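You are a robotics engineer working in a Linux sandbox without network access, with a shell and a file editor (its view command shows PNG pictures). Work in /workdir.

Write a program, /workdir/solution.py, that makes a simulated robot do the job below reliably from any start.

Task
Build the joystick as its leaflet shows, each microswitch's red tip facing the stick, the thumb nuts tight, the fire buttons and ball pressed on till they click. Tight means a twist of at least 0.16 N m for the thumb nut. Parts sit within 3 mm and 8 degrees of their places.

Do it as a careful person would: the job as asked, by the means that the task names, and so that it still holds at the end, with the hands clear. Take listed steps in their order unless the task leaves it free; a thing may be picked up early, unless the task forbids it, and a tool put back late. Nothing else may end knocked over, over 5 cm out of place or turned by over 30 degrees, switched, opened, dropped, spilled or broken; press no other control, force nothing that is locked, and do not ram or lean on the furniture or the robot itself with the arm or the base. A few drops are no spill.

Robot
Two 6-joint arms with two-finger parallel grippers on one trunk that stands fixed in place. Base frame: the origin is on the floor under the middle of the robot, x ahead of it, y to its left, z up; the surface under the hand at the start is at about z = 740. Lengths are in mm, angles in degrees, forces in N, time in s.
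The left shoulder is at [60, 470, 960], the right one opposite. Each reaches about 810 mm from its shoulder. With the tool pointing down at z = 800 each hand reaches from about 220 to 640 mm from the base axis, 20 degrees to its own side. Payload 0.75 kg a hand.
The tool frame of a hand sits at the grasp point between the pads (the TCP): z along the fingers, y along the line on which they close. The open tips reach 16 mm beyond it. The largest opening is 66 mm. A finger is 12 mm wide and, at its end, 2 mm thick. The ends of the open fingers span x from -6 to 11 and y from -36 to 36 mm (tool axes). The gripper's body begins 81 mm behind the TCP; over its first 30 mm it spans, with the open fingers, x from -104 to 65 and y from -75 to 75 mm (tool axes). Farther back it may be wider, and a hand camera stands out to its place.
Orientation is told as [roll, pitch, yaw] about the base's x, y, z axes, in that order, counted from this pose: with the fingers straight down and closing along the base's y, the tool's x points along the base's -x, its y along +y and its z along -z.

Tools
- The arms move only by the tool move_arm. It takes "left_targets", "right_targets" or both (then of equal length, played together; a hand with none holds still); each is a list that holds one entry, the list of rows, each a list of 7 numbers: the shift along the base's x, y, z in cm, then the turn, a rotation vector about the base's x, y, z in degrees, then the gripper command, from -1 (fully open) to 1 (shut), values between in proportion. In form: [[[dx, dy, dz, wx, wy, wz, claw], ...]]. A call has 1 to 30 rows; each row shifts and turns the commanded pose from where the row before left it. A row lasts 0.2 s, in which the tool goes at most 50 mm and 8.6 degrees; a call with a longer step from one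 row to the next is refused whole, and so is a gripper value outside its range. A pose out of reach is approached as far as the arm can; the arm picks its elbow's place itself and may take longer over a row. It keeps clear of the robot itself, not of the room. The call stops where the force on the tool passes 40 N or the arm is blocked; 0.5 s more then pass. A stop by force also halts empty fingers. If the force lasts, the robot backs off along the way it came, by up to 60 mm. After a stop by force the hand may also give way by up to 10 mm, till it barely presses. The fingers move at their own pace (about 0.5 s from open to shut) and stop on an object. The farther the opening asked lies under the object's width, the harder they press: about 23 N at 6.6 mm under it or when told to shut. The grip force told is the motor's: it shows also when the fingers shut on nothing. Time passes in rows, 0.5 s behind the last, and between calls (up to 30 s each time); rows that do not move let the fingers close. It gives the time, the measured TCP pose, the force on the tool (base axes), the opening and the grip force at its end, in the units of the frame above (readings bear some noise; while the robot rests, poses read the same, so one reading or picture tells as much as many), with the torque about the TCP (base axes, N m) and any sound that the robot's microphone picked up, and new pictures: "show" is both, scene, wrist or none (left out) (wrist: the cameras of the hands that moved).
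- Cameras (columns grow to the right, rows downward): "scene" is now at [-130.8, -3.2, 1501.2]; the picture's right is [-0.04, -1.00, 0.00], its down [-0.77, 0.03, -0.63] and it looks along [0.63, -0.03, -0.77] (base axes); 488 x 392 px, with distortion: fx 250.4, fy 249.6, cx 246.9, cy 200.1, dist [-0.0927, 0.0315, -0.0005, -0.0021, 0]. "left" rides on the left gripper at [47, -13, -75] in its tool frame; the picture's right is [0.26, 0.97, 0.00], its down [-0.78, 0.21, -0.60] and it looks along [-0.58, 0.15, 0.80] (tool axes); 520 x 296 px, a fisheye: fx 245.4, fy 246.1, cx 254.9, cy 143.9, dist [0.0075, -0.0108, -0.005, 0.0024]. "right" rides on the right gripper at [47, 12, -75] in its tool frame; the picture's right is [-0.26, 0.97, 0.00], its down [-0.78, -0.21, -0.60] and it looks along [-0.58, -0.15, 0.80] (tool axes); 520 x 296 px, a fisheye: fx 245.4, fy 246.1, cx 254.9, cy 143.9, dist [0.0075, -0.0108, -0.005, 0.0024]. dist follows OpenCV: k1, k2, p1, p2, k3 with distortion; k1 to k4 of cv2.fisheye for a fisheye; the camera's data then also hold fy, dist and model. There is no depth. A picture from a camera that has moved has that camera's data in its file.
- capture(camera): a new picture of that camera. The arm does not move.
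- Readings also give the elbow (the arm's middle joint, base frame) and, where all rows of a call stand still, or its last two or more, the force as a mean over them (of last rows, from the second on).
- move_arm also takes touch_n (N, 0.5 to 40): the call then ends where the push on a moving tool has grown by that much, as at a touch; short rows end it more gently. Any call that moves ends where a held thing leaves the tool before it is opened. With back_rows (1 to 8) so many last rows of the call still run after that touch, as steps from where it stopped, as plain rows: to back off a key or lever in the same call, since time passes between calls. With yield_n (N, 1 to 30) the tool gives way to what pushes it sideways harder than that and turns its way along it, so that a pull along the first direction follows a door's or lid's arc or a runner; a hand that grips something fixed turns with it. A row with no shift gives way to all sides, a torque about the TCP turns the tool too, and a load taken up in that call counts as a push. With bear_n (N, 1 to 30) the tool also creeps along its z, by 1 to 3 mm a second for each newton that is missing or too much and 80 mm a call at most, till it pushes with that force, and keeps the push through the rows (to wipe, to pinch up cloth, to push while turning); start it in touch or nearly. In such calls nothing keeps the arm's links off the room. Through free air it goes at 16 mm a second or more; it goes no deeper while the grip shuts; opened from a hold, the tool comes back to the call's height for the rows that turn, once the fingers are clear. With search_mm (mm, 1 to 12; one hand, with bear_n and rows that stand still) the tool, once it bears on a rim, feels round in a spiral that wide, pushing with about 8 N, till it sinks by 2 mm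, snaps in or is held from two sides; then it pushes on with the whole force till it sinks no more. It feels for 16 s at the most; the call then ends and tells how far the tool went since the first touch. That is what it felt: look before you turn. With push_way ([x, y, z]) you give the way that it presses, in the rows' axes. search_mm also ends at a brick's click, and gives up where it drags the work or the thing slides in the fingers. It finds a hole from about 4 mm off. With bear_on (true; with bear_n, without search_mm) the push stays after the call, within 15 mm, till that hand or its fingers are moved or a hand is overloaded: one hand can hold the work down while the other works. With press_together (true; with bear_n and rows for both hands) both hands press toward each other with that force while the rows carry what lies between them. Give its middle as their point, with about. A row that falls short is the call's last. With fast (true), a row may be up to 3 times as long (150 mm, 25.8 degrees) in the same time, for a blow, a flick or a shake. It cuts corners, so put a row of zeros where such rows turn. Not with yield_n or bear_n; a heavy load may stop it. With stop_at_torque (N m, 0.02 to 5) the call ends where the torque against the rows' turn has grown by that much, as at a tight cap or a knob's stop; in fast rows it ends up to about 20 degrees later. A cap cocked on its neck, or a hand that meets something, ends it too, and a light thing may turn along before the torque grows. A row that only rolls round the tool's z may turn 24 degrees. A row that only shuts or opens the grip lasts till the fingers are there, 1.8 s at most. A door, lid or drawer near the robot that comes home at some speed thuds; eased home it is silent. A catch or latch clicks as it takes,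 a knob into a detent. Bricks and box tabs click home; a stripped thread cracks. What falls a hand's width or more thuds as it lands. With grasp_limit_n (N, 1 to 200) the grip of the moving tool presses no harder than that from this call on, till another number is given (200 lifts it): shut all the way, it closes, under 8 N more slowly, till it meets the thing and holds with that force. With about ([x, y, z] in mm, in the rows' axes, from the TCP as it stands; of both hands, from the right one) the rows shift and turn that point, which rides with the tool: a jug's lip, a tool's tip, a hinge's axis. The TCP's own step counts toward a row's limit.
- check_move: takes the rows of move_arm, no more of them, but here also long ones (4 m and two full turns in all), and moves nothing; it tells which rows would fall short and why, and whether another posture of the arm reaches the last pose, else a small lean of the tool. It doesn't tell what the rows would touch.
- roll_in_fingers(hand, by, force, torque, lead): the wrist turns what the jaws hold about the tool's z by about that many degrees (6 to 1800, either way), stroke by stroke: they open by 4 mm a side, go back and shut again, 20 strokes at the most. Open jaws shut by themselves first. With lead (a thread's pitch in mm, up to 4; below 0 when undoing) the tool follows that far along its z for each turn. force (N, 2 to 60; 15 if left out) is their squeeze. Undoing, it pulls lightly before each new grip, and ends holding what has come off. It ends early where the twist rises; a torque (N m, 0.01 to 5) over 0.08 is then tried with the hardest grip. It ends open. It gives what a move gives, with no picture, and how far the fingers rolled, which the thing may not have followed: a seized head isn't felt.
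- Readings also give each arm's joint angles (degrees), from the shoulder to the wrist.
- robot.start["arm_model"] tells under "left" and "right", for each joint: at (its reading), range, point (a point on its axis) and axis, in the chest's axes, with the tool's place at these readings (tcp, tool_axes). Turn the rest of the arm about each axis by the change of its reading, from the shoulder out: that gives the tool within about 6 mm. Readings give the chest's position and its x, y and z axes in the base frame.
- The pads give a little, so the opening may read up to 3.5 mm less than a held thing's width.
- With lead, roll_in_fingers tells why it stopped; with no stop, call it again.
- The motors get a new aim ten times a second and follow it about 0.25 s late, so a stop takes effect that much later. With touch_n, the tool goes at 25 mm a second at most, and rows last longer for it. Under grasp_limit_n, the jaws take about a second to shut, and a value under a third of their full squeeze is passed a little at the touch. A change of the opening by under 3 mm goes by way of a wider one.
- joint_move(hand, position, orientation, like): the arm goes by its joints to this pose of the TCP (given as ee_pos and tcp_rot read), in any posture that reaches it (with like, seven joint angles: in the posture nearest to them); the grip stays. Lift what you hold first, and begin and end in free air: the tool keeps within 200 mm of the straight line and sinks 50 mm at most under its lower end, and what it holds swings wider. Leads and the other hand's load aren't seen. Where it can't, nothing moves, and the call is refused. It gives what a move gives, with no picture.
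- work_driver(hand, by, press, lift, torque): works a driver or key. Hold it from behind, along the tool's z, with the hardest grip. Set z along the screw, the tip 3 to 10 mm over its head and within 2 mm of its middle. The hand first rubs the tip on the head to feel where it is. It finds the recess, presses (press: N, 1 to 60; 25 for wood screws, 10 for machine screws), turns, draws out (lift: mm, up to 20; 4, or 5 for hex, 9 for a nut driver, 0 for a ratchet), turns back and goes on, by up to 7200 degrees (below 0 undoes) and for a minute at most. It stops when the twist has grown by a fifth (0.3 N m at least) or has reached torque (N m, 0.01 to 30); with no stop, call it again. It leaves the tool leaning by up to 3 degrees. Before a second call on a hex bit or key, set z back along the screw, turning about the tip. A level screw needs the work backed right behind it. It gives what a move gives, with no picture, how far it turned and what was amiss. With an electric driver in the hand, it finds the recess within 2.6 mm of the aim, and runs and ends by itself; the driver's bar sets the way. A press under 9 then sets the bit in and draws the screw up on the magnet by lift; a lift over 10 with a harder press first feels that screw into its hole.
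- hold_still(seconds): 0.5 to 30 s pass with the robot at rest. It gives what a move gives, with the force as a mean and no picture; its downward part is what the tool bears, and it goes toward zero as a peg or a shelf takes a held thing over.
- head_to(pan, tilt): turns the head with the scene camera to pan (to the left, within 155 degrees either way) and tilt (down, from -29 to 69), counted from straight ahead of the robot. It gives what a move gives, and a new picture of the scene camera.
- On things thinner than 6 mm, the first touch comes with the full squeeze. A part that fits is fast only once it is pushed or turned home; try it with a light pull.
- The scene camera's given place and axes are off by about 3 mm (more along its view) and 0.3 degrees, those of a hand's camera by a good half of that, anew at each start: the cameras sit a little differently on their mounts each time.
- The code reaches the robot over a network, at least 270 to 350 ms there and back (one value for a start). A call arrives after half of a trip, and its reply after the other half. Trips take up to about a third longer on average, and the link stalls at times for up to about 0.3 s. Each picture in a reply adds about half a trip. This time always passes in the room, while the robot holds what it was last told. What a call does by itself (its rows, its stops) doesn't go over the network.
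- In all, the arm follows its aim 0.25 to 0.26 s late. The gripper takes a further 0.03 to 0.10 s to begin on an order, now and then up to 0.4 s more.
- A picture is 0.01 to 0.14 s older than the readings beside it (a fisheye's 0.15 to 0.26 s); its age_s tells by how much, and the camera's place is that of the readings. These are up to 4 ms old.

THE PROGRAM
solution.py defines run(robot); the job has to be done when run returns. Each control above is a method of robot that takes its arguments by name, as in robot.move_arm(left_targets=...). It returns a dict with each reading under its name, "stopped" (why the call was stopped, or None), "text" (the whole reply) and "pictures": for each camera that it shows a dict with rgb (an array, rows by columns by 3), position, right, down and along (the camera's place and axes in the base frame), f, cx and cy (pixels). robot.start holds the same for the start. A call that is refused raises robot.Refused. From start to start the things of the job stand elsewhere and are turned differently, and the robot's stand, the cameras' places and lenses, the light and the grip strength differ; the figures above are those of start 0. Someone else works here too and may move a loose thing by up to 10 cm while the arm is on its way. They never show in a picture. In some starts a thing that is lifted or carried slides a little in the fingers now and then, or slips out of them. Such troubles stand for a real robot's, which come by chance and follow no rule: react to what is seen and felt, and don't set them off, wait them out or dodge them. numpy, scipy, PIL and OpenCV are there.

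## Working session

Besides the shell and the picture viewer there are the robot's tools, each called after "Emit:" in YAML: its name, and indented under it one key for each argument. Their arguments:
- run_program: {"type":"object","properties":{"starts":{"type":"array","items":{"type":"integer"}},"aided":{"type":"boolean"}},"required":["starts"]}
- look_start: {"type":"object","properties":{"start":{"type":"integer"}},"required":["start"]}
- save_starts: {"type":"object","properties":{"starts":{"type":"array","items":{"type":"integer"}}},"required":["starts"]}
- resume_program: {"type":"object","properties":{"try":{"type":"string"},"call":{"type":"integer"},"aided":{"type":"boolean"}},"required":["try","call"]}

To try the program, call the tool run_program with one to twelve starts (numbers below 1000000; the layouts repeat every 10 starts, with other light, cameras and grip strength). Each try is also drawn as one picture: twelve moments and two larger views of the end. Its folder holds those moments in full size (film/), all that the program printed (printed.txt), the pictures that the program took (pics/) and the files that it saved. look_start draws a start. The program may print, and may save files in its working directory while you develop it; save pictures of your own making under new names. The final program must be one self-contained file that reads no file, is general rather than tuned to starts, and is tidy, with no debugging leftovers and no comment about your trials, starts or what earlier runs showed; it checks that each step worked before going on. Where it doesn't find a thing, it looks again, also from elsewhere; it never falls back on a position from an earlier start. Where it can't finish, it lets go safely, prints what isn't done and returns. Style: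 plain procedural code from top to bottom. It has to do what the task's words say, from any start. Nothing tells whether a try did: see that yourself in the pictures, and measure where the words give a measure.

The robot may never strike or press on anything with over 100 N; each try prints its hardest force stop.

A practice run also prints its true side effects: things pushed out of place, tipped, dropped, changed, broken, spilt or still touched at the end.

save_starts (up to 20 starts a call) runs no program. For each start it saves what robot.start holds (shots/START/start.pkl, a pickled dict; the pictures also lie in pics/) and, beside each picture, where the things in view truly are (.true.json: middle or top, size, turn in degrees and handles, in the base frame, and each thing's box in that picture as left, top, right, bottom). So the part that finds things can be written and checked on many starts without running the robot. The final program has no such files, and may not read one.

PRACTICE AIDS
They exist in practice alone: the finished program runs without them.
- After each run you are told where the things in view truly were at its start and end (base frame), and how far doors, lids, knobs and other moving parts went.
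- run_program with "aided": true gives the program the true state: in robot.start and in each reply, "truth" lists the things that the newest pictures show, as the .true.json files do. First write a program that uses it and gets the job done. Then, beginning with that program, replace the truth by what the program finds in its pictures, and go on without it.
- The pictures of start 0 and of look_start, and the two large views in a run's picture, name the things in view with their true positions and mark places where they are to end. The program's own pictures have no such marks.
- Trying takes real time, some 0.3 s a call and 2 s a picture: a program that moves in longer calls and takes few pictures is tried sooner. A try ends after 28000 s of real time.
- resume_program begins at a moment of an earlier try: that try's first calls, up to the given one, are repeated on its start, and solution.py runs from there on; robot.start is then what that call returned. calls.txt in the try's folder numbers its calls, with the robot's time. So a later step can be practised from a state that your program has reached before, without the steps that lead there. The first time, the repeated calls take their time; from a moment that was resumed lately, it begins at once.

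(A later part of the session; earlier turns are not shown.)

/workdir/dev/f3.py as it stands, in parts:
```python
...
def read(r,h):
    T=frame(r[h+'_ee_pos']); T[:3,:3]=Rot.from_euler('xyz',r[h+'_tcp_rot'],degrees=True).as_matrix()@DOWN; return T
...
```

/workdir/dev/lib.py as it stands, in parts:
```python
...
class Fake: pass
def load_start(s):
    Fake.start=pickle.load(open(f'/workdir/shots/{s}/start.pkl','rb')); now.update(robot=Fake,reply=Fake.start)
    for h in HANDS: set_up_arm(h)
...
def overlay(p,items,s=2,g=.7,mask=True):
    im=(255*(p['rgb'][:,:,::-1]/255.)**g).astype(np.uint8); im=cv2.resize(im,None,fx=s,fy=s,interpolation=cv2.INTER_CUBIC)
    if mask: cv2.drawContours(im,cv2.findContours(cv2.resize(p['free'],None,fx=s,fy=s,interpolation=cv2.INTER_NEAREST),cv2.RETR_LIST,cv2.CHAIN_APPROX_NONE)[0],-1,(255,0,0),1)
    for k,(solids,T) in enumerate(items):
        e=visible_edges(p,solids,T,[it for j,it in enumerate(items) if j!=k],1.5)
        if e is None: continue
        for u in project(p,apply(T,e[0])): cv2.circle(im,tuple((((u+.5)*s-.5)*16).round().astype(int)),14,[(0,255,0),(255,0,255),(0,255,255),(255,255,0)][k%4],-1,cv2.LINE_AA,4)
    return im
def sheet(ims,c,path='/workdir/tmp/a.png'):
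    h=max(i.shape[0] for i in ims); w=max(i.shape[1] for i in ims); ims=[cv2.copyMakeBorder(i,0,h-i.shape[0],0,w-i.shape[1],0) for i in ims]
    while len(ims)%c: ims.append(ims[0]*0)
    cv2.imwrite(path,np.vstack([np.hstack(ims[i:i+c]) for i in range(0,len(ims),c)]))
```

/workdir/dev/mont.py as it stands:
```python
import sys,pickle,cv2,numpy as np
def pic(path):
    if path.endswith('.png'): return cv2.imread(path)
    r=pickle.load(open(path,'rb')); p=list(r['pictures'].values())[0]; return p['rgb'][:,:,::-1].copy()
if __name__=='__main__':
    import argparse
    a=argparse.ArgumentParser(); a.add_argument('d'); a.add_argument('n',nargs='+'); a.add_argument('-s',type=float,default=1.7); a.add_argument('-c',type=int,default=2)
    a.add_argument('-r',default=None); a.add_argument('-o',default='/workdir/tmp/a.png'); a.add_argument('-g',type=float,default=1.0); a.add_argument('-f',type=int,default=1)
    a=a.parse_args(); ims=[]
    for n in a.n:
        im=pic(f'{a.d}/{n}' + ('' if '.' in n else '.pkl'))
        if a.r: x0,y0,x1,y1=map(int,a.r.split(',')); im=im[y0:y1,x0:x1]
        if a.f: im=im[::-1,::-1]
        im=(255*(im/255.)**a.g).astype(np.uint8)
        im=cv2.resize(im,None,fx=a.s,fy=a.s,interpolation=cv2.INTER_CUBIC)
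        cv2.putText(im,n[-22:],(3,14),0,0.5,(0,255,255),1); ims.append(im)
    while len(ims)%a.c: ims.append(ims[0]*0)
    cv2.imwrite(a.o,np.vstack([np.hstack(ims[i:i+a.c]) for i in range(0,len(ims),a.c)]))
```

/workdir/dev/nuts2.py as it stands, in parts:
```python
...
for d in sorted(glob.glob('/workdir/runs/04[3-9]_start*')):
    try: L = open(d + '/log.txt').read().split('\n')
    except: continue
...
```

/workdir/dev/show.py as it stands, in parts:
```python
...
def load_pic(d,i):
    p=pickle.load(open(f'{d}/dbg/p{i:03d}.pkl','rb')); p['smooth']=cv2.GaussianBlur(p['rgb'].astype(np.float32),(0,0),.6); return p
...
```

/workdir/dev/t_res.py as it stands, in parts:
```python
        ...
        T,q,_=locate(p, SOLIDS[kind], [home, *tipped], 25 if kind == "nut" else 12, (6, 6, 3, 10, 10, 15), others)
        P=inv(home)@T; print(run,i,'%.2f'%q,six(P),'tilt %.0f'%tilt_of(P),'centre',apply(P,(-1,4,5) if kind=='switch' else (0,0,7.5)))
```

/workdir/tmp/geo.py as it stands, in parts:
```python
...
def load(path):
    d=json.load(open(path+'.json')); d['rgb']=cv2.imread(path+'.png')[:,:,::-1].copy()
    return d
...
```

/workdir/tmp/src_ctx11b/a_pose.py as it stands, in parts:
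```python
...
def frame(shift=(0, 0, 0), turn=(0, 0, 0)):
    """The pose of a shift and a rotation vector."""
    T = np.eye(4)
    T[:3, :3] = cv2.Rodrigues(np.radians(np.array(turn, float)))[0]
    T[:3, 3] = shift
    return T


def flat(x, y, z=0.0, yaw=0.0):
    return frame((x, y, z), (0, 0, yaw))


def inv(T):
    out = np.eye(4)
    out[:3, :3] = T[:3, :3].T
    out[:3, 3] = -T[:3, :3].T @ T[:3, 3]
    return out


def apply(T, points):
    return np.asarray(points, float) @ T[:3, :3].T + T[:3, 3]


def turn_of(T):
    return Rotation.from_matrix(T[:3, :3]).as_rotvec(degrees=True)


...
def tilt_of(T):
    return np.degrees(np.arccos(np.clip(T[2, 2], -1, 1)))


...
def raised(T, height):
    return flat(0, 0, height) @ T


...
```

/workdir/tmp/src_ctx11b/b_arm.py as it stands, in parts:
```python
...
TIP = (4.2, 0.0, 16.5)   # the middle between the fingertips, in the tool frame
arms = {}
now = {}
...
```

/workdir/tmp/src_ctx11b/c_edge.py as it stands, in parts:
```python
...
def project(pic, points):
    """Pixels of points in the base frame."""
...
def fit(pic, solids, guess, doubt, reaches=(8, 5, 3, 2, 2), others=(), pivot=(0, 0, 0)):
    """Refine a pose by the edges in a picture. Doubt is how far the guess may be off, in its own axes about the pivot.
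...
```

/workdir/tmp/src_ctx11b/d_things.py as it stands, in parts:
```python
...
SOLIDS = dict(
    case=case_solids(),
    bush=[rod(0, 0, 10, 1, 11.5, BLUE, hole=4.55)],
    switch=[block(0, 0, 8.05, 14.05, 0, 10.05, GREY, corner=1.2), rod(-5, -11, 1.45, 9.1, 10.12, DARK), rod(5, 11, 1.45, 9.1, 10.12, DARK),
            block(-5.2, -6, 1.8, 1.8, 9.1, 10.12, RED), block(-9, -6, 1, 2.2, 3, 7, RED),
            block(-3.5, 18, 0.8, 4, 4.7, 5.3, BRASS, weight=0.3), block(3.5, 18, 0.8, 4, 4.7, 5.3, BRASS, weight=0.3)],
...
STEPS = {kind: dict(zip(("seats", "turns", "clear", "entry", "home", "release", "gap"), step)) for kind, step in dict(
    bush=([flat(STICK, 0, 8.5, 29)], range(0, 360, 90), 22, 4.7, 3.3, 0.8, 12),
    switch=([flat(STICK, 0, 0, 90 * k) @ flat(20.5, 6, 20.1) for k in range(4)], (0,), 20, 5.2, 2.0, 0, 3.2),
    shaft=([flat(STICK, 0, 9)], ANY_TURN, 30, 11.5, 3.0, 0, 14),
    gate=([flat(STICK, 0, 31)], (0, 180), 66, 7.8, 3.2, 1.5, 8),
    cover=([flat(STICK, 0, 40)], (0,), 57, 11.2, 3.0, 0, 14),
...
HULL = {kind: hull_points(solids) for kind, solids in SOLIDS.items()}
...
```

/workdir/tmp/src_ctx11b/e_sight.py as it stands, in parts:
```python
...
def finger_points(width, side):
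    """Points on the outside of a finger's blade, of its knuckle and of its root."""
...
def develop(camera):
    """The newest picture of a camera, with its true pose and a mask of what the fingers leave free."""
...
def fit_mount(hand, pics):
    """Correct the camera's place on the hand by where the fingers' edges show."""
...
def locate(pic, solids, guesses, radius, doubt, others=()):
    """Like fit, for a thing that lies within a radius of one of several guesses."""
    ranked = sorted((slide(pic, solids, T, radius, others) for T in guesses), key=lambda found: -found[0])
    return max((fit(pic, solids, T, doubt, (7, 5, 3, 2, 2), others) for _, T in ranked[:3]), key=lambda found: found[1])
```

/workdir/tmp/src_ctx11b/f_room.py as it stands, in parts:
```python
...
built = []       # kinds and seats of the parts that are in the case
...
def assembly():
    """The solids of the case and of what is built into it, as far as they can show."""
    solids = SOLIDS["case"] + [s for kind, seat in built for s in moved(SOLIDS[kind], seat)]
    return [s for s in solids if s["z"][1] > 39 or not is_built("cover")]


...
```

View /workdir/tmp/b.png

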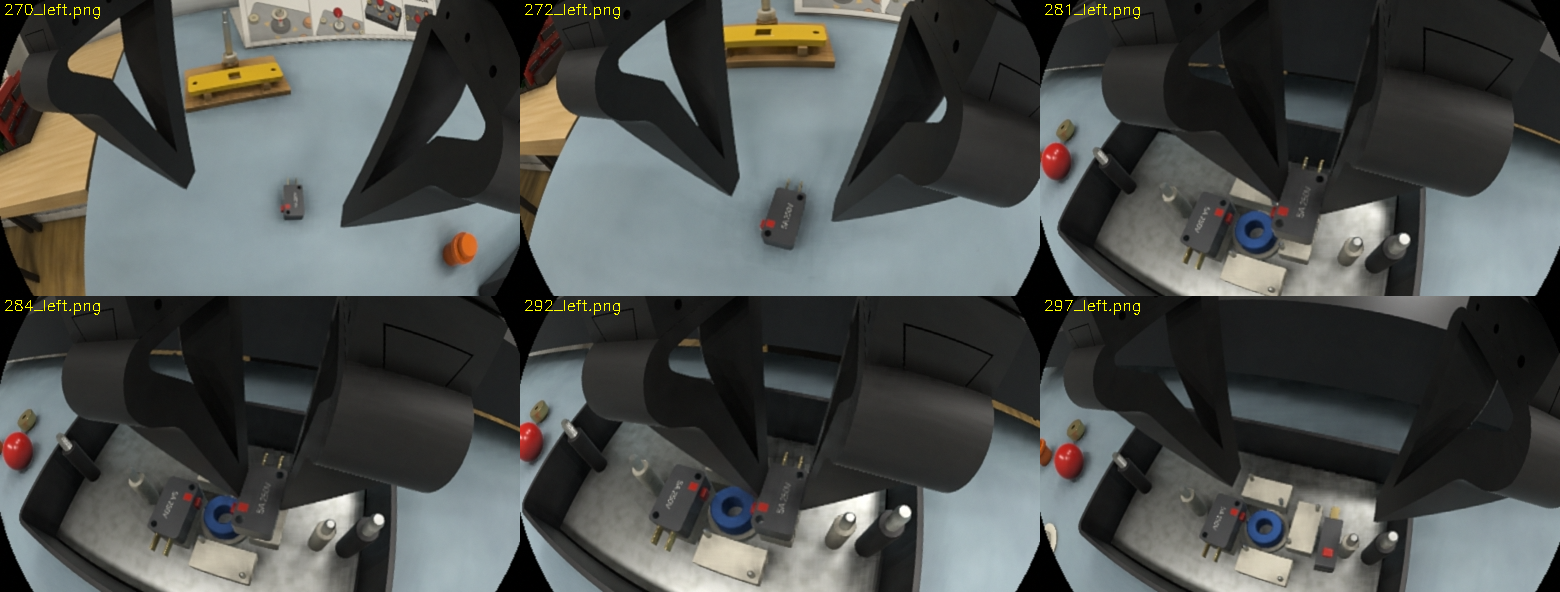

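```bash
cd /workdir && cat dev/show.py | head -50; cat dev/lib.py | head -40; cat dev/t_tip.py | head -40
```

```text
"""show.py RUN ids... : pictures with the last fit of each kind overlaid"""
from lib import *
import argparse,os
def load_pic(d,i):
    p=pickle.load(open(f'{d}/dbg/p{i:03d}.pkl','rb')); p['smooth']=cv2.GaussianBlur(p['rgb'].astype(np.float32),(0,0),.6); return p
def load_fits(d):
    out=[]
    if not os.path.exists(f'{d}/dbg/fits.pkl'): return out
    f=open(f'{d}/dbg/fits.pkl','rb')
    while True:
        try: out.append(pickle.load(f))
        except EOFError: return out
def rundir(a): return sorted(glob.glob(f'/workdir/runs/{a}*'))[0]
if __name__=='__main__':
    a=argparse.ArgumentParser(); a.add_argument('d'); a.add_argument('n',nargs='+',type=int); a.add_argument('-s',type=float,default=1.3); a.add_argument('-c',type=int,default=3); a.add_argument('-r',default=None); a.add_argument('-raw',action='store_true'); a.add_argument('-both',action='store_true')
    a=a.parse_args(); d=rundir(a.d); F=load_fits(d); ims=[]
    for i in a.n:
        p=load_pic(d,i); best={}
        for f in F:
            if f['id']==i and (f['kind'] not in best or f['q']>best[f['kind']]['q']): best[f['kind']]=f
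        for raw in ([True,False] if a.both else [a.raw]):
            im=overlay(p,[] if raw else [(f['solids'],f['T']) for f in best.values()],a.s,mask=False)
            if a.r: x0,y0,x1,y1=[int(int(v)*a.s) for v in a.r.split(',')]; im=im[y0:y1,x0:x1]
            if p['camera']!='scene': im=im[::-1,::-1].copy()
            cv2.putText(im,f"p{i} "+' '.join('%s %.2f'%(k,f['q']) for k,f in best.items()),(3,14),0,.5,(0,255,255),1); ims.append(im)
    sheet(ims,min(a.c,len(ims)))
import glob,pickle,json,sys
for f in sorted(glob.glob('/workdir/src/[a-z]_*.py')): exec(compile(open(f).read(),f,'exec'))
np.set_printoptions(suppress=True,linewidth=220,precision=2)
class Fake: pass
def load_start(s):
    Fake.start=pickle.load(open(f'/workdir/shots/{s}/start.pkl','rb')); now.update(robot=Fake,reply=Fake.start)
    for h in HANDS: set_up_arm(h)
def truth(s): return json.load(open(f'/workdir/shots/{s}/pics/000_scene.true.json'))['things']
def overlay(p,items,s=2,g=.7,mask=True):
    im=(255*(p['rgb'][:,:,::-1]/255.)**g).astype(np.uint8); im=cv2.resize(im,None,fx=s,fy=s,interpolation=cv2.INTER_CUBIC)
    if mask: cv2.drawContours(im,cv2.findContours(cv2.resize(p['free'],None,fx=s,fy=s,interpolation=cv2.INTER_NEAREST),cv2.RETR_LIST,cv2.CHAIN_APPROX_NONE)[0],-1,(255,0,0),1)
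    for k,(solids,T) in enumerate(items):
        e=visible_edges(p,solids,T,[it for j,it in enumerate(items) if j!=k],1.5)
        if e is None: continue
        for u in project(p,apply(T,e[0])): cv2.circle(im,tuple((((u+.5)*s-.5)*16).round().astype(int)),14,[(0,255,0),(255,0,255),(0,255,255),(255,255,0)][k%4],-1,cv2.LINE_AA,4)
    return im
def sheet(ims,c,path='/workdir/tmp/a.png'):
    h=max(i.shape[0] for i in ims); w=max(i.shape[1] for i in ims); ims=[cv2.copyMakeBorder(i,0,h-i.shape[0],0,w-i.shape[1],0) for i in ims]
    while len(ims)%c: ims.append(ims[0]*0)
    cv2.imwrite(path,np.vstack([np.hstack(ims[i:i+c]) for i in range(0,len(ims),c)]))
from show import *
import multiprocessing as mp
def one(d):
    out=[]
    for f in sorted(glob.glob(d+'/dbg/p*.pkl')):
        p=pickle.load(open(f,'rb')); h=p['held']
        if not h or h['kind'] not in('nut','switch'): continue
        p['smooth']=cv2.GaussianBlur(p['rgb'].astype(np.float32),(0,0),.6); tl=p['pose']@inv(p['mount'])
        spot=frame(np.subtract(TIP,(0,0,4))); pivot=(inv(h['pose'])@spot)[:3,3]
        R=[fit(p,SOLIDS[h['kind']],tl@spot@frame(turn=(0,a,0))@inv(spot)@h['pose'],(2,2,1,2,2,2),(8,5,3,2,2),p['bodies'],pivot) for a in (0,-16,16,-30,30)]
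        out.append((h['kind'],R[0][1],max(r[1] for r in R[1:]),d[-7:]+f[-8:-4],[round(tilt_of(r[0])) for r in R]))
    return out
cv2.setNumThreads(1)
with mp.Pool(2) as P: O=sum(P.map(one,sorted(glob.glob('/workdir/runs/04[67]_*'))),[])
for k in('nut','switch'):
    o=sorted((x for x in O if x[0]==k),key=lambda x:x[1]-x[2]); print(k,len(o),'level',np.percentile([x[1] for x in o],[0,5,50]).round(2),'gain',np.percentile([x[2]-x[1] for x in o],[5,50,95,100]).round(2))
    for x in o[:5]: print('  ',x[3],'%.2f %.2f'%x[1:3],x[4])
```

```bash
cd /workdir && python dev/mont.py runs/049_start81/pics 255_left.png 260_left.png 265_left.png 284_left.png 292_left.png 297_left.png -s 3.2 -c 3 -r 170,10,330,150 -o tmp/b.png; sed -n '218,240p' runs/049_start81/calls.txt | awk '{printf "%s:%s:%s ", $1, $2, substr($4,1,3)}'; echo;  sed -n '240,262p' runs/049_start81/calls.txt | awk '{printf "%s:%s:%s ", $1, $2, substr($4,1,3)}'; for n in 281 284 292 297; do cat runs/049_start81/pics/${n}_left.json | cut -c1-140; echo; done
```

```text
218:555.8:mov 219:556.8:mov 220:558.4:mov 221:560.6:mov 222:567.1:mov 223:573.6:mov 224:574.6:mov 225:576.2:mov 226:577.7:mov 227:579.8:mov 228:581.5:mov 229:582.5:mov 230:588.5:mov 231:588.8:cap 232:593.0:mov 233:594.0:mov 234:597.9:mov 235:599.0:mov 236:600.6:mov 237:601.8:mov 238:603.1:mov 239:605.1:mov 240:606.3:mov 
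240:606.3:mov 241:607.5:mov 242:610.3:mov 243:617.0:mov 244:618.0:mov 245:620.0:mov 246:621.0:mov 247:622.7:mov 248:623.9:mov 249:626.1:mov 250:632.6:mov 251:639.0:mov 252:641.1:mov 253:642.9:mov 254:643.9:mov 255:645.5:mov 256:647.1:mov 257:649.3:mov 258:651.1:mov 259:652.1:mov 260:660.0:mov 261:660.3:cap 262:667.3:mov {"position": [326.9, 36.3, 870.8], "right": [0.3256, -0.9454, -0.0117], "down": [-0.6957, -0.2479, 0.6742], "along": [-0.6403, -0.2114, -0.7

{"position": [330.5, 32.6, 867.1], "right": [0.3243, -0.9459, -0.0089], "down": [-0.7072, -0.2486, 0.6618], "along": [-0.6282, -0.2084, -0.7

{"position": [329.5, 34.4, 856.0], "right": [0.3296, -0.9439, -0.0219], "down": [-0.7004, -0.26, 0.6647], "along": [-0.633, -0.2038, -0.7469

{"position": [330.6, 34.5, 888.0], "right": [0.3264, -0.945, -0.0171], "down": [-0.7015, -0.2543, 0.6658], "along": [-0.6335, -0.2054, -0.74
```

View /workdir/tmp/b.png

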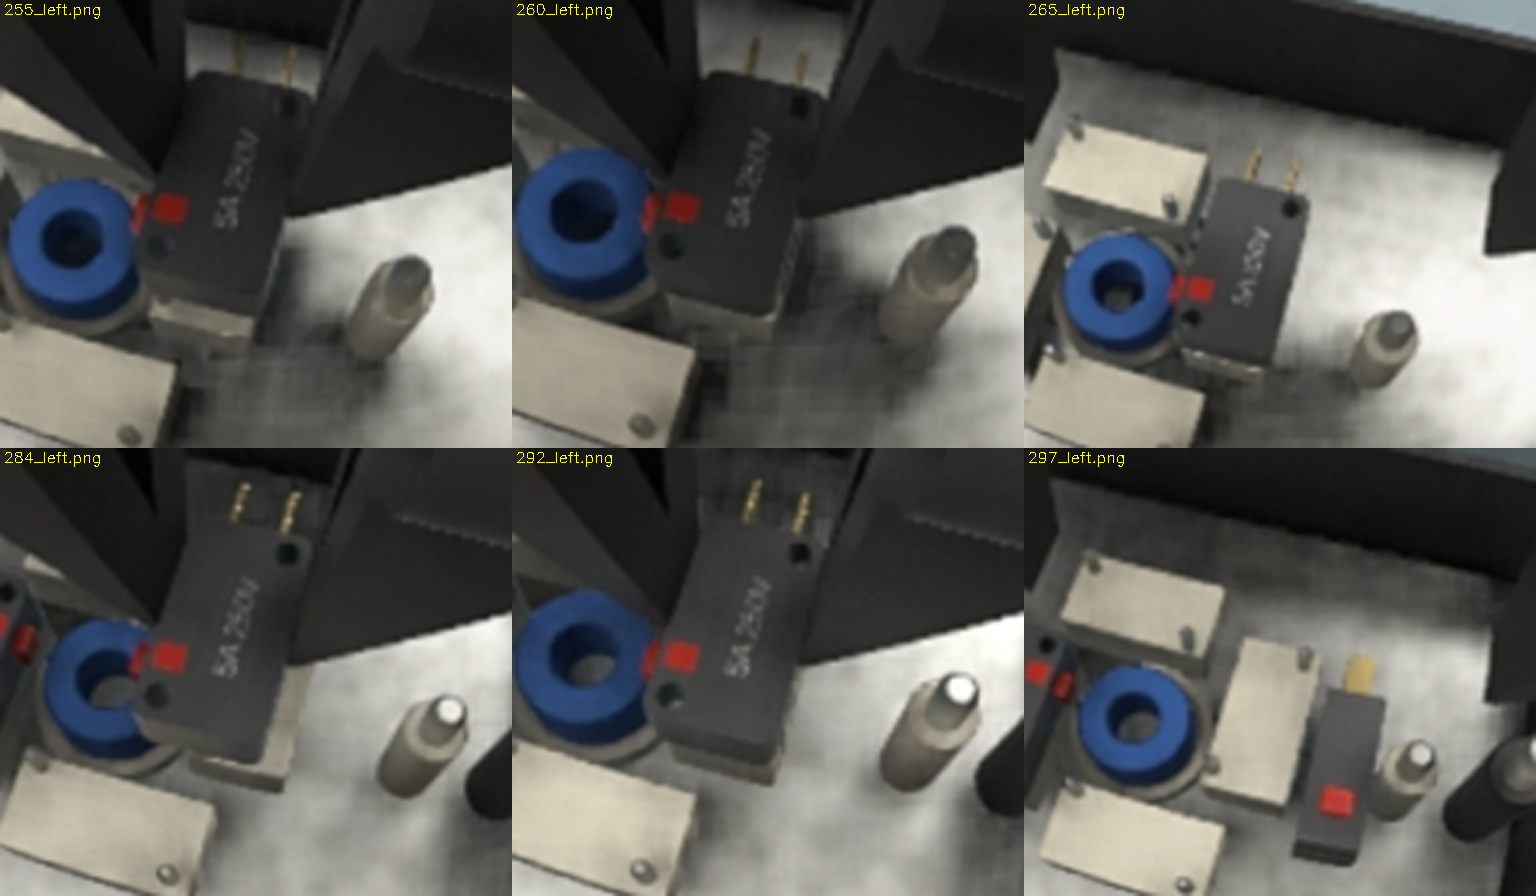

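```bash
cd /workdir/dev && cat > raw.py <<'EOF'
from lib import *
def raw_pic(run, name, width):
    j = json.load(open(f'/workdir/runs/{run}/pics/{name}.json')); j['rgb'] = cv2.imread(f'/workdir/runs/{run}/pics/{name}.png')[:, :, ::-1].copy()
    u, _, v = np.linalg.svd(np.array([j['right'], j['down'], j['along']], float).T); j['pose'] = frame(j['position']); j['pose'][:3, :3] = u @ v
    j['smooth'] = cv2.GaussianBlur(j['rgb'].astype(np.float32), (0, 0), .6)
    hand = name.split('_')[1]; load_start(0); now['reply'] = Fake.start; develop(hand); j['mount'] = arms[hand]['mount']
    j['free'] = np.full(j['rgb'].shape[:2], 255, np.uint8); return j
def mask(j, width):
    T = j['pose'] @ inv(j['mount']); free = np.full(j['rgb'].shape[:2], 255, np.uint8)
    r, c = np.indices(free.shape); free[np.hypot(c - j['cx'], r - j['cy']) > 250] = 0
    for piece in finger_points(width, -1) + finger_points(width, 1): cv2.fillConvexPoly(free, cv2.convexHull(project(j, apply(T, piece)).round().astype(np.int32)), 0)
    j['free'] = cv2.erode(free, np.ones((5, 5), np.uint8), borderValue=0); j['width'] = width
def mount_of(run, hand):
    a, b = [raw_pic(run, n + '_' + hand, 0) for n in (('002', '005') if hand == 'left' else ('009', '011'))]
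    a['width'], b['width'] = 66, 26; m = arms[hand]['mount'].copy(); fit_mount(hand, [a, b]); return arms[hand]['mount']
def get(run, name, width, mount):
    j = raw_pic(run, name, width); j['pose'] = j['pose'] @ inv(j['mount']) @ mount; j['mount'] = mount; mask(j, width); return j
if __name__ == '__main__':
    run = '049_start77'; M = mount_of(run, 'left'); built[:] = [('bush', STEPS['bush']['seats'][0])] + [('switch', s) for s in STEPS['switch']['seats']]
    seat = STEPS['shaft']['seats'][0]; ims = []
    for n, w in (('289', 7), ('292', 7), ('307', 7), ('325', 60)):
        p = get(run, n + '_left', w, M)
        C, q, _ = locate(p, assembly(), [flat(278, -28, z, -89 + y) for y in (-6, -3, 0, 3, 6) for z in (735, 742, 749)], 30, (10, 10, 10, 4, 4, 8))
        C, q, _ = fit(p, assembly(), C, (10, 10, 10, 4, 4, 8)); tl = p['pose'] @ inv(M); spot = apply(tl, np.subtract(TIP, (0, 0, 5)))
        print(n, 'case q %.2f' % q, 'pinch in seat frame', apply(inv(C @ seat), spot), 'tool z in case', (inv(C) @ tl)[:3, 2], 'tool x', (inv(C) @ tl)[:3, 0])
        R = []
        if w < 20:
            for a in range(-36, 37, 6):
                for h in (24, 29, 34):
                    G = frame(spot) @ frame(turn=a * tl[:3, 1]) @ frame(turn=turn_of(C)) @ flat(0, 0, -h)
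                    R.append(fit(p, SOLIDS['shaft'], G, (2, 2, 2, 3, 3, 1), (8, 5, 3, 2, 2), [(assembly(), C)], (0, 0, h)) [:2]+ (a, h))
        else:
            R.append(fit(p, SOLIDS['shaft'], C @ seat, (1, 1, 2, 1, 1, 1), (6, 4, 3, 2, 2), [(assembly(), C)])[:2] + (0, 0))
            for l in (2, 6): R.append(fit(p, SOLIDS['shaft'], raised(C @ seat, l), (4, 4, 3, 15, 15, 8), (10, 8, 6, 4, 3, 2, 2), [(assembly(), C)])[:2] + (0, l))
        R.sort(key=lambda r: -r[1])
        for T, q, a, h in R[:3]: print('   q %.2f' % q, a, h, 'foot', (inv(C @ seat) @ T)[:3, 3], 'axis', (inv(C) @ T)[:3, 2], 'tilt %.0f' % tilt_of(inv(C) @ T), 'in hand', (inv(tl) @ T)[:3, 3])
        ims.append(overlay(p, [(assembly(), C), (SOLIDS['shaft'], R[0][0])], 2.4, mask=False)[:560, 380:880][::-1, ::-1].copy())
    sheet(ims, 4)
EOF
OMP_NUM_THREADS=1 python raw.py 2>&1 | head -30
```

```text
289 case q 0.76 pinch in seat frame [-4.27  5.78 65.94] tool z in case [-0.04 -0.33 -0.94] tool x [ 0.01 -0.94  0.33]
   q 0.77 6 24 foot [-3.99  2.42 42.54] axis [-0.    0.09  1.  ] tilt 5 in hand [-0.36 -1.35 34.66]
   q 0.72 6 29 foot [-4.85  2.32 37.74] axis [0.  0.1 1. ] tilt 6 in hand [-1.87 -0.71 39.26]
   q 0.69 0 24 foot [-4.75  4.43 42.08] axis [ 0.02 -0.02  1.  ] tilt 2 in hand [-2.42 -0.61 34.46]
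292 case q 0.82 pinch in seat frame [-1.84  1.6  43.14] tool z in case [ 0.   -0.28 -0.96] tool x [ 0.   -0.96  0.28]
   q 0.92 -6 24 foot [-1.45  1.79 19.02] axis [-0.   -0.09  1.  ] tilt 5 in hand [-2.8  -0.32 34.58]
   q 0.81 -6 29 foot [-1.93  1.86 14.34] axis [ 0.   -0.08  1.  ] tilt 5 in hand [-4.2   0.18 39.05]
   q 0.79 0 24 foot [-1.61  0.16 19.3 ] axis [ 0.01 -0.    1.  ] tilt 0 in hand [-1.16 -0.14 34.77]
307 case q 0.82 pinch in seat frame [-0.84  1.17 45.86] tool z in case [ 0.01 -0.27 -0.96] tool x [ 0.   -0.96  0.27]
   q 0.78 6 24 foot [-2.24 -1.28 21.  ] axis [0.07 0.04 1.  ] tilt 4 in hand [-0.13  1.63 36.09]
   q 0.77 -6 24 foot [-0.98  1.04 22.04] axis [ 0.  -0.1  1. ] tilt 6 in hand [-2.08  0.35 34.47]
   q 0.70 6 29 foot [-2.48 -1.66 17.25] axis [0.06 0.07 1.  ] tilt 5 in hand [-0.76  1.9  39.8 ]
325 case q 0.76 pinch in seat frame [-1.99  2.55 98.15] tool z in case [ 0.02 -0.28 -0.96] tool x [ 0.01 -0.96  0.28]
   q 0.49 0 2 foot [2.36 6.93 2.72] axis [-0.01 -0.13  0.99] tilt 7 in hand [-26.97  -2.57 101.87]
   q 0.38 0 6 foot [2.02 7.29 4.77] axis [-0.   -0.13  0.99] tilt 8 in hand [-26.73  -2.27  99.79]
   q 0.32 0 0 foot [-0.15  0.77 -0.52] axis [ 0.02 -0.02  1.  ] tilt 2 in hand [-22.01   0.12 106.65]
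```

View /workdir/tmp/a.png

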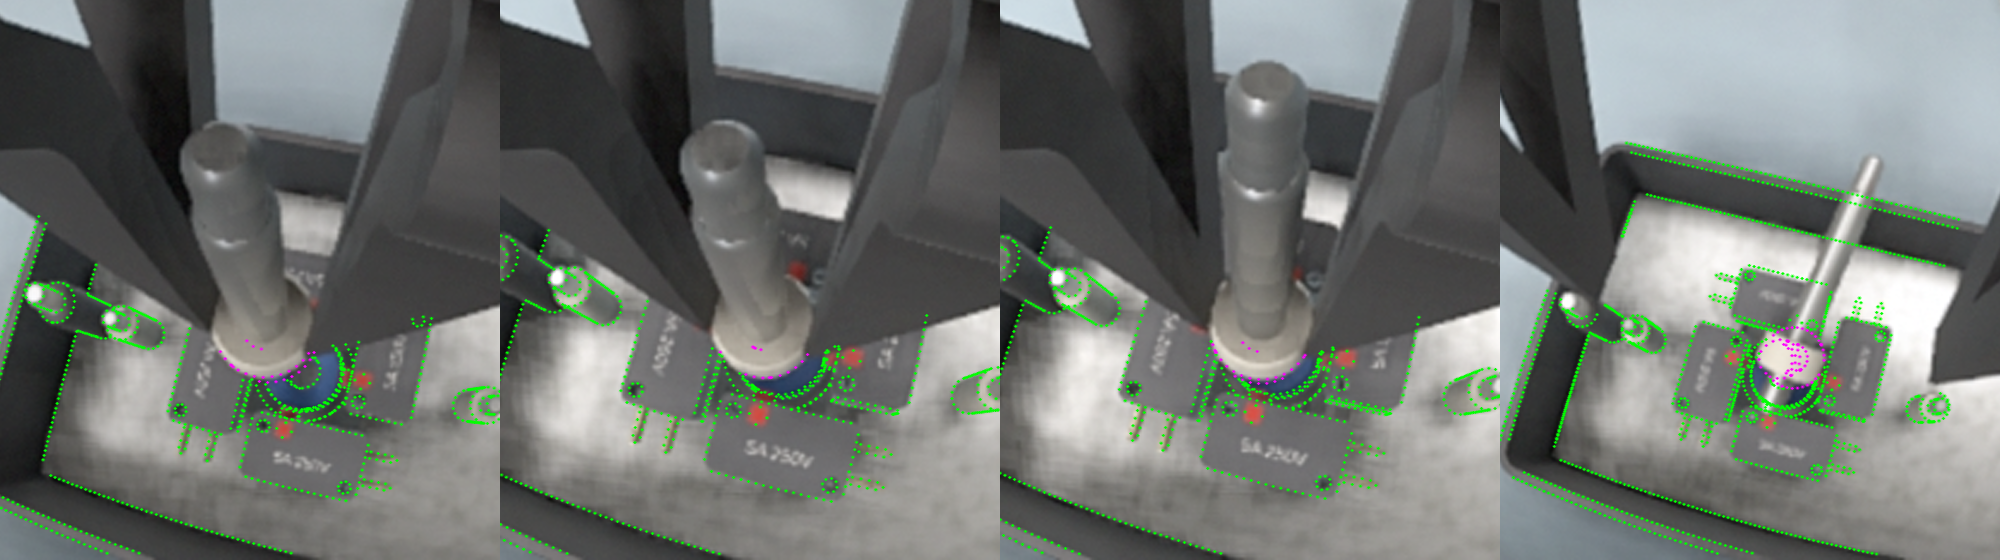

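```bash
cd /workdir/dev && cat > sh1.py <<'EOF'
from show import *
import re
rows = []
for d in sorted(glob.glob('/workdir/runs/04[3678]_*')):
    L = open(d + '/log.txt').read().split('\n'); on = False; hs = []; ids = []; fq = ''
    for l in L:
        if 'ENTER shaft' in l: on = True
        if on:
            m = re.search(r' at \[ *(\S+) +(\S+) +([-\d.]+)', l)
            if m: hs.append(m.group(3))
            if ' rub ' in l: hs.append('r')
            m = re.search(r'fit p(\d+) shaft q (\S+)', l)
            if m and 'IN' not in hs: ids.append(int(m.group(1))); hs.append('P') if hs[-1:] != ['P'] else 0
            elif m: fq += ' ' + m.group(2)
            if '] IN ' in l: hs.append('IN')
            if 'DONE shaft' in l or 'TROUBLE' in l: break
    if not ids: continue
    p = pickle.load(open(f'{d}/dbg/p{ids[0]:03d}.pkl', 'rb')); a = p['held']['pose'][:3, 2]
    rows.append((round(np.degrees(np.arctan2(a[0], -a[2]))), d.split('/')[-1], ids[0], ' '.join(hs), fq))
rows.sort(); pickle.dump(rows, open('/workdir/tmp/shaft_rows.pkl', 'wb'))
for r in rows: print(r[0], r[1][:3] + '.' + r[1][-2:], r[3][:110], '|', r[4])
pick = {}
for r in rows: pick.setdefault(round(r[0] / 8), r)
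ims = []
for r in pick.values():
    p = load_pic('/workdir/runs/' + r[1], r[2]); im = overlay(p, [(SOLIDS['shaft'], p['pose'] @ inv(p['mount']) @ p['held']['pose'])], 1.3)[::-1, ::-1][:, 150:520].copy(); cv2.putText(im, str(r[0]), (3, 14), 0, .5, (0, 255, 255), 1); ims.append(im)
sheet(ims, 4)
EOF
OMP_NUM_THREADS=1 python sh1.py 2>&1 | head -60
```

```text
0 043.23 P 10.5 r 10.3 r 9.5 9.4 9.8 r 9.5 9. 8.6 r 8.8 8.7 8.8 r 9. P 10.5 r 8.8 8.4 8.4 r 8.2 8. 8.2 r 8. 7.9 7.8 r 7 |  0.25 0.34 0.33 0.32 0.54 0.43
0 046.33 P 11.1 r 10.5 r 10.5 P 8.7 5.9 -1.5 IN |  0.79 0.81 0.82
0 048.53 P 8.5 4.3 -1.8 IN |  0.71 0.73 0.74
0 048.63 P 9.1 5.2 -2.2 IN |  0.69 0.69 0.70
7 046.39 P 9.6 6.3 0.2 IN |  0.57 0.66 0.66
8 043.28 P 9.5 5.5 2.1 1.9 1.9 IN |  0.74 0.72 0.70
8 046.38 P 10.1 9.9 9.8 r 9.7 9. 9. r 9. 8.9 8.8 r 8.9 P 10.6 r 9.3 9.4 9.2 r 9.1 9. 8.8 r 9.1 8.9 8.9 r 9. P 10.7 r 9. | 
8 047.48 P 19.2 r 19. r 19. P 18.8 r 18.8 r 18.7 P 18.5 r 10.7 r 6.1 6. 6. r 5.8 5.7 5.5 r 5.3 5.2 5.2 IN |  0.68 0.65 0.64
8 047.49 P 14.7 r 11. r 7.1 4.2 2.7 2.7 2.7 IN |  0.81 0.78 0.55
8 048.58 P 9.7 7.6 -0.5 IN |  0.68 0.61 0.59
8 048.59 P 9. 4.2 0.9 0.9 1. IN |  0.71 0.71 0.71
8 048.64 P 11. r 6.8 4.3 1.3 1.2 1.3 IN |  0.73 0.75 0.72
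15 043.25 P 20. r 13.6 r 7.7 5.3 3.9 3.8 3.7 r 3.5 3.6 3.7 IN |  0.55 0.55 0.67
16 043.12 P 12.1 r 10.3 r 8. 8.2 8.1 r 5.1 4.8 1.7 -1.5 IN |  0.67 0.70 0.67
16 043.17 P 6.9 7.4 5.9 0.1 IN |  0.61 0.67 0.66
16 043.22 P 9.5 7.8 1.3 -2.4 IN |  0.68 0.72 0.69
16 046.32 P 9.7 5.8 -2.2 IN |  0.65 0.69 0.67
16 046.34 P 12.2 r 7.7 6.9 5.5 0.1 IN |  0.73 0.74 0.73
16 046.35 P 11.3 r 7.5 7.6 7.6 r 7.3 7.4 7.4 r 7.2 7.2 7.3 r 7.1 P 11. r 6.4 6.3 4.1 2.8 1.3 0.8 -0.5 IN |  0.66 0.69 0.67
16 046.37 P 10.6 r 5.4 1.5 -1.5 IN |  0.69 0.78 0.75
16 046.47 P 10.8 r 7.6 4.1 -1.2 IN |  0.71 0.73 0.73
16 047.32 P 14.7 r 11.7 r 7.7 5.7 2.7 2.7 2.6 IN |  0.66 0.65 0.67
16 047.35 P 14.5 r 10. 5.7 2.2 2.2 2.1 IN |  0.77 0.81 0.80
16 047.37 P 14.5 r 8.4 5.6 2.8 2.7 2.7 IN |  0.62 0.65 0.63
16 047.42 P 14. r 9.1 5.1 3.2 3.2 3.2 r 2.8 2.7 2.9 IN |  0.59 0.61 0.52
16 047.44 P 18.7 r 11.1 r 4.9 1.9 1.7 1.9 IN |  0.69 0.68 0.70
16 047.45 P 10.3 r 6.1 3.4 3.4 3.2 r 3.2 3.1 3.1 IN |  0.69 0.76 0.57
16 048.52 P 9.6 4.7 -1.7 IN |  0.60 0.65 0.68
16 048.54 P 11.9 r 7.8 5. 0.5 IN |  0.65 0.72 0.67
16 048.55 P 8.7 8.7 3.9 1.6 0.6 IN |  0.59 0.60 0.65
16 048.57 P 10.2 r 5.6 0.8 -1.5 IN |  0.61 0.67 0.68
24 043.10 P 10.6 r 5. -0.4 IN |  0.78 0.77 0.73
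24 043.20 P 8. 7.7 0.9 -3. IN |  0.83 0.82 0.81
24 046.30 P 11.6 r 6.5 1.6 0.2 IN |  0.76 0.78 0.82
24 047.40 P 10.2 r 6.3 3.7 2.6 2.6 IN |  0.75 0.75 0.80
24 048.50 P 10.4 r 6.5 5.6 3. -0.8 IN |  0.78 0.78 0.73
32 043.11 P 10.3 r 5.3 1.9 0.6 IN |  0.92 0.93 0.74
32 043.21 P 9.9 4.5 -1.1 IN |  0.79 0.78 0.58
32 046.31 P 11.6 r 8.7 3.8 -0.6 IN |  0.55 0.58 0.62
32 047.41 P 13.7 r 13.7 r 13.6 P 10.7 r 7.9 5.9 2. 2. 2. IN |  0.67 0.68 0.67
32 048.51 P 10.8 r 4.9 1.9 -0.9 IN |  0.89 0.78 0.84
40 043.16 P 11.1 r 7.6 7.4 7.5 r 7.5 7.4 7.5 r 7.2 7.3 7.2 r 7.2 P 15.6 r 13.5 r 12.6 P 13.8 r 12.9 r 12.4 P 15.5 r 15.4 | 
40 043.26 P 10.8 r 7.9 4.6 -0.6 IN |  0.62 0.63 0.58
40 046.36 P 12.1 r 9.4 9.6 9.2 r 6.3 5.1 -0.1 IN |  0.61 0.64 0.69
40 047.36 P 16.5 r 13.3 r 9.7 8.7 6.8 4.9 5. 5. r 4.9 4.8 4.8 r 4.8 4.6 4.6 IN |  0.65 0.62 0.71
40 048.56 P 9.6 5.1 -1.3 IN |  0.53 0.59 0.51
41 046.46 P 11. r 8.4 8.6 6.2 -0.7 IN |  0.55 0.57 0.55
```

View /workdir/tmp/a.png

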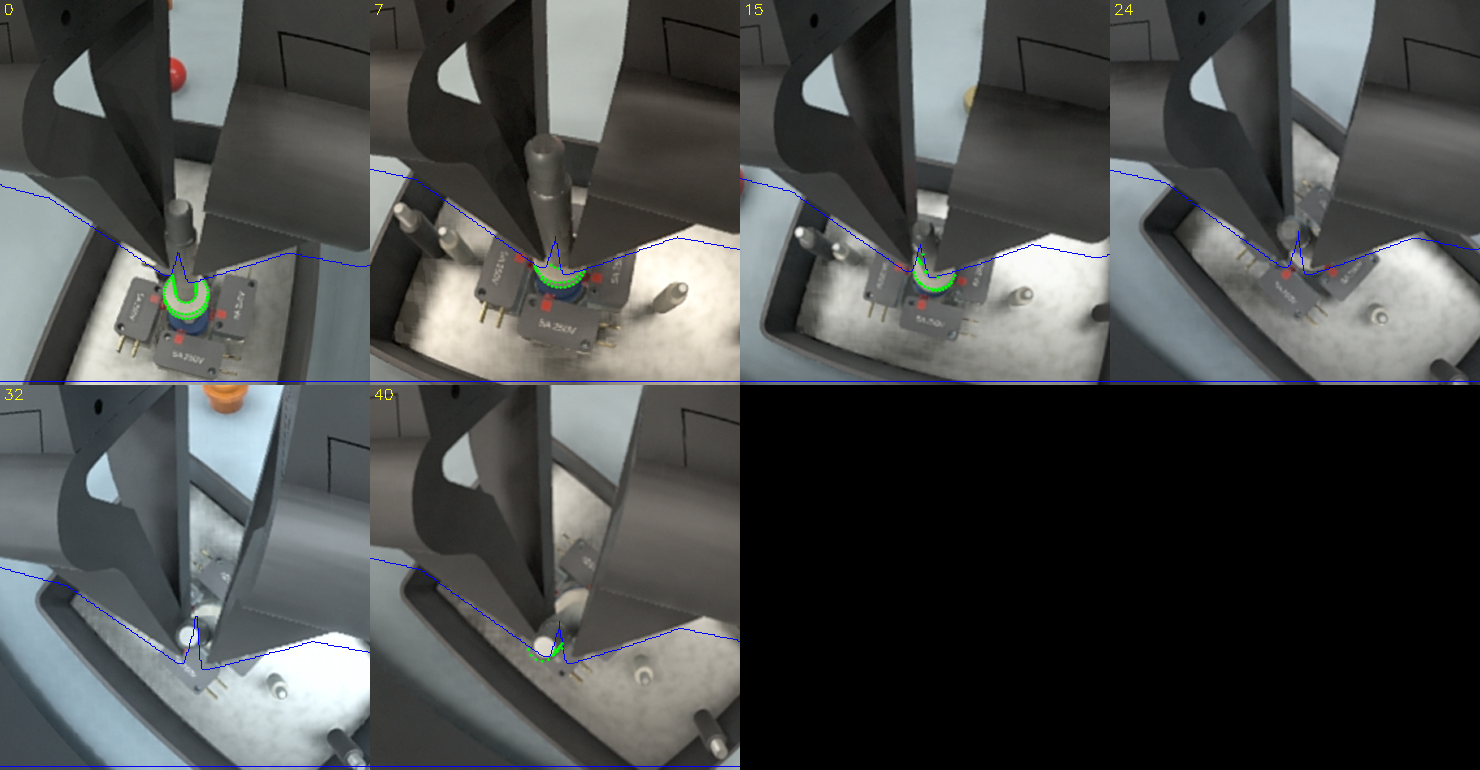

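```bash
cd /workdir/dev && cat > sh2.py <<'EOF'
from show import *
import raw, multiprocessing as mp
cv2.setNumThreads(1)
def unmasked(pic, T):
    top = project(pic, apply(T, HULL['shaft'][HULL['shaft'][:, 2] > 34] * (1.5, 1.5, 1.02)))
    return dict(pic, free=cv2.fillConvexPoly(pic['free'].copy(), cv2.convexHull(top.round().astype(np.int32)), 255))
def pivots(pic, tl, pose, others, angles=range(-32, 33, 4)):
    spot = frame(np.subtract(TIP, (0, 0, 4))); pivot = (inv(pose) @ spot)[:3, 3]; R = []
    for a in angles:
        G = tl @ spot @ frame(turn=(0, a, 0)) @ inv(spot) @ pose
        T, q, _ = fit(unmasked(pic, G), SOLIDS['shaft'], G, (1, 1, 1.5, 2, 2, 1), (12, 8, 5, 3, 2, 2), others, pivot)
        b = (inv(tl) @ T)[:3, 2]; R.append((q, np.degrees(np.arctan2(b[0], -b[2])), T))
    return R
def one(r):
    p = load_pic('/workdir/runs/' + r[1], r[2]); tl = p['pose'] @ inv(p['mount']); R = pivots(p, tl, p['held']['pose'], p['bodies']); best = max(R, key=lambda x: x[0])
    im = overlay(unmasked(p, best[2]), [(SOLIDS['shaft'], best[2])], 1.0, mask=False)[::-1, ::-1][:, 160:370].copy(); cv2.putText(im, '%d %d %.2f' % (r[0], best[1], best[0]), (3, 14), 0, .5, (0, 255, 255), 1)
    true = [t['tilt'] for t in p['truth'] if 'shaft' in t['name']]
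    return '%s nominal %d best %.0f q %.2f (at nominal %.2f, far rival %.2f) tilt %.0f true %s slide %s' % (r[1], r[0], best[1], best[0], R[8][0], max(x[0] for x in R if abs(x[1] - best[1]) > 7), tilt_of(best[2]), true, (inv(tl @ p['held']['pose']) @ best[2])[:3, 3].round(1)), im
if __name__ == '__main__':
    rows = [r for r in pickle.load(open('/workdir/tmp/shaft_rows.pkl', 'rb')) if r[1][:3] in ('046', '048')]
    with mp.Pool(4) as P: O = P.map(one, rows)
    for s, _ in O: print(s)
    sheet([im for _, im in O], 8)
EOF
nproc; time OMP_NUM_THREADS=1 python sh2.py 2>&1 | head -40
```

```text
2
046_start33 nominal 0 best 3 q 0.51 (at nominal 0.48, far rival 0.48) tilt 4 true [0] slide [0.4 0.1 3.7]
048_start53 nominal 0 best -3 q 0.51 (at nominal 0.50, far rival 0.48) tilt 3 true [1] slide [-1.2 -0.2  0.5]
048_start63 nominal 0 best -3 q 0.55 (at nominal 0.49, far rival 0.52) tilt 3 true [0] slide [-1.2 -0.3  0.3]
046_start39 nominal 7 best 8 q 0.50 (at nominal 0.50, far rival 0.38) tilt 1 true [1] slide [-1.6 -1.2  1.4]
046_start38 nominal 8 best 8 q 0.48 (at nominal 0.48, far rival 0.45) tilt 1 true [0] slide [ 0.4 -1.3 -0.1]
048_start58 nominal 8 best 5 q 0.56 (at nominal 0.52, far rival 0.43) tilt 3 true [1] slide [-0.6 -0.6 -0.9]
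048_start59 nominal 8 best 8 q 0.49 (at nominal 0.49, far rival 0.41) tilt 0 true [1] slide [-0.5 -0.2  2.3]
048_start64 nominal 8 best 19 q 0.49 (at nominal 0.38, far rival 0.38) tilt 12 true [0] slide [3.7 1.1 0.3]
046_start32 nominal 16 best 19 q 0.39 (at nominal 0.30, far rival 0.30) tilt 3 true [1] slide [0.8 0.1 1.7]
046_start34 nominal 16 best 19 q 0.54 (at nominal 0.24, far rival 0.37) tilt 4 true [0] slide [0.5 0.3 1.5]
046_start35 nominal 16 best 19 q 0.40 (at nominal 0.40, far rival 0.27) tilt 3 true [0] slide [ 0.6 -0.1  1. ]
046_start37 nominal 16 best 21 q 0.39 (at nominal 0.30, far rival 0.31) tilt 5 true [1] slide [ 1.4 -0.4  1.1]
046_start47 nominal 16 best 23 q 0.41 (at nominal 0.41, far rival 0.38) tilt 7 true [1] slide [2.2 0.1 0.9]
048_start52 nominal 16 best 19 q 0.40 (at nominal 0.34, far rival 0.34) tilt 4 true [1] slide [0.8 0.5 0.8]
048_start54 nominal 16 best 10 q 0.41 (at nominal 0.38, far rival 0.39) tilt 7 true [1] slide [-1.9 -1.3  1.2]
048_start55 nominal 16 best 18 q 0.53 (at nominal 0.50, far rival 0.35) tilt 3 true [0] slide [0.7 0.5 0.4]
048_start57 nominal 16 best 15 q 0.42 (at nominal 0.39, far rival 0.36) tilt 1 true [0] slide [-0.7 -1.   1.5]
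046_start30 nominal 24 best 11 q 0.34 (at nominal 0.32, far rival 0.32) tilt 13 true [1] slide [-4.2 -0.6  1.5]
048_start50 nominal 24 best 21 q 0.34 (at nominal 0.34, far rival 0.33) tilt 3 true [2] slide [-2.7  0.2  1. ]
046_start31 nominal 32 best 20 q 0.36 (at nominal 0.34, far rival 0.34) tilt 11 true [0] slide [-4.  -2.2 -1. ]
048_start51 nominal 32 best 29 q 0.44 (at nominal 0.39, far rival 0.34) tilt 3 true [1] slide [-2.6  0.1 -2.5]
046_start36 nominal 40 best 43 q 0.34 (at nominal 0.34, far rival 0.34) tilt 5 true [2] slide [ 3.5 -3.5 -0.1]
048_start56 nominal 40 best 41 q 0.39 (at nominal 0.39, far rival 0.31) tilt 2 true [2] slide [ 2.  -1.3  2.1]
046_start46 nominal 41 best 39 q 0.41 (at nominal 0.41, far rival 0.26) tilt 2 true [1] slide [-2.7 -1.8 -1.6]
real	0m12.028s
user	0m22.979s
sys	0m0.208s
```

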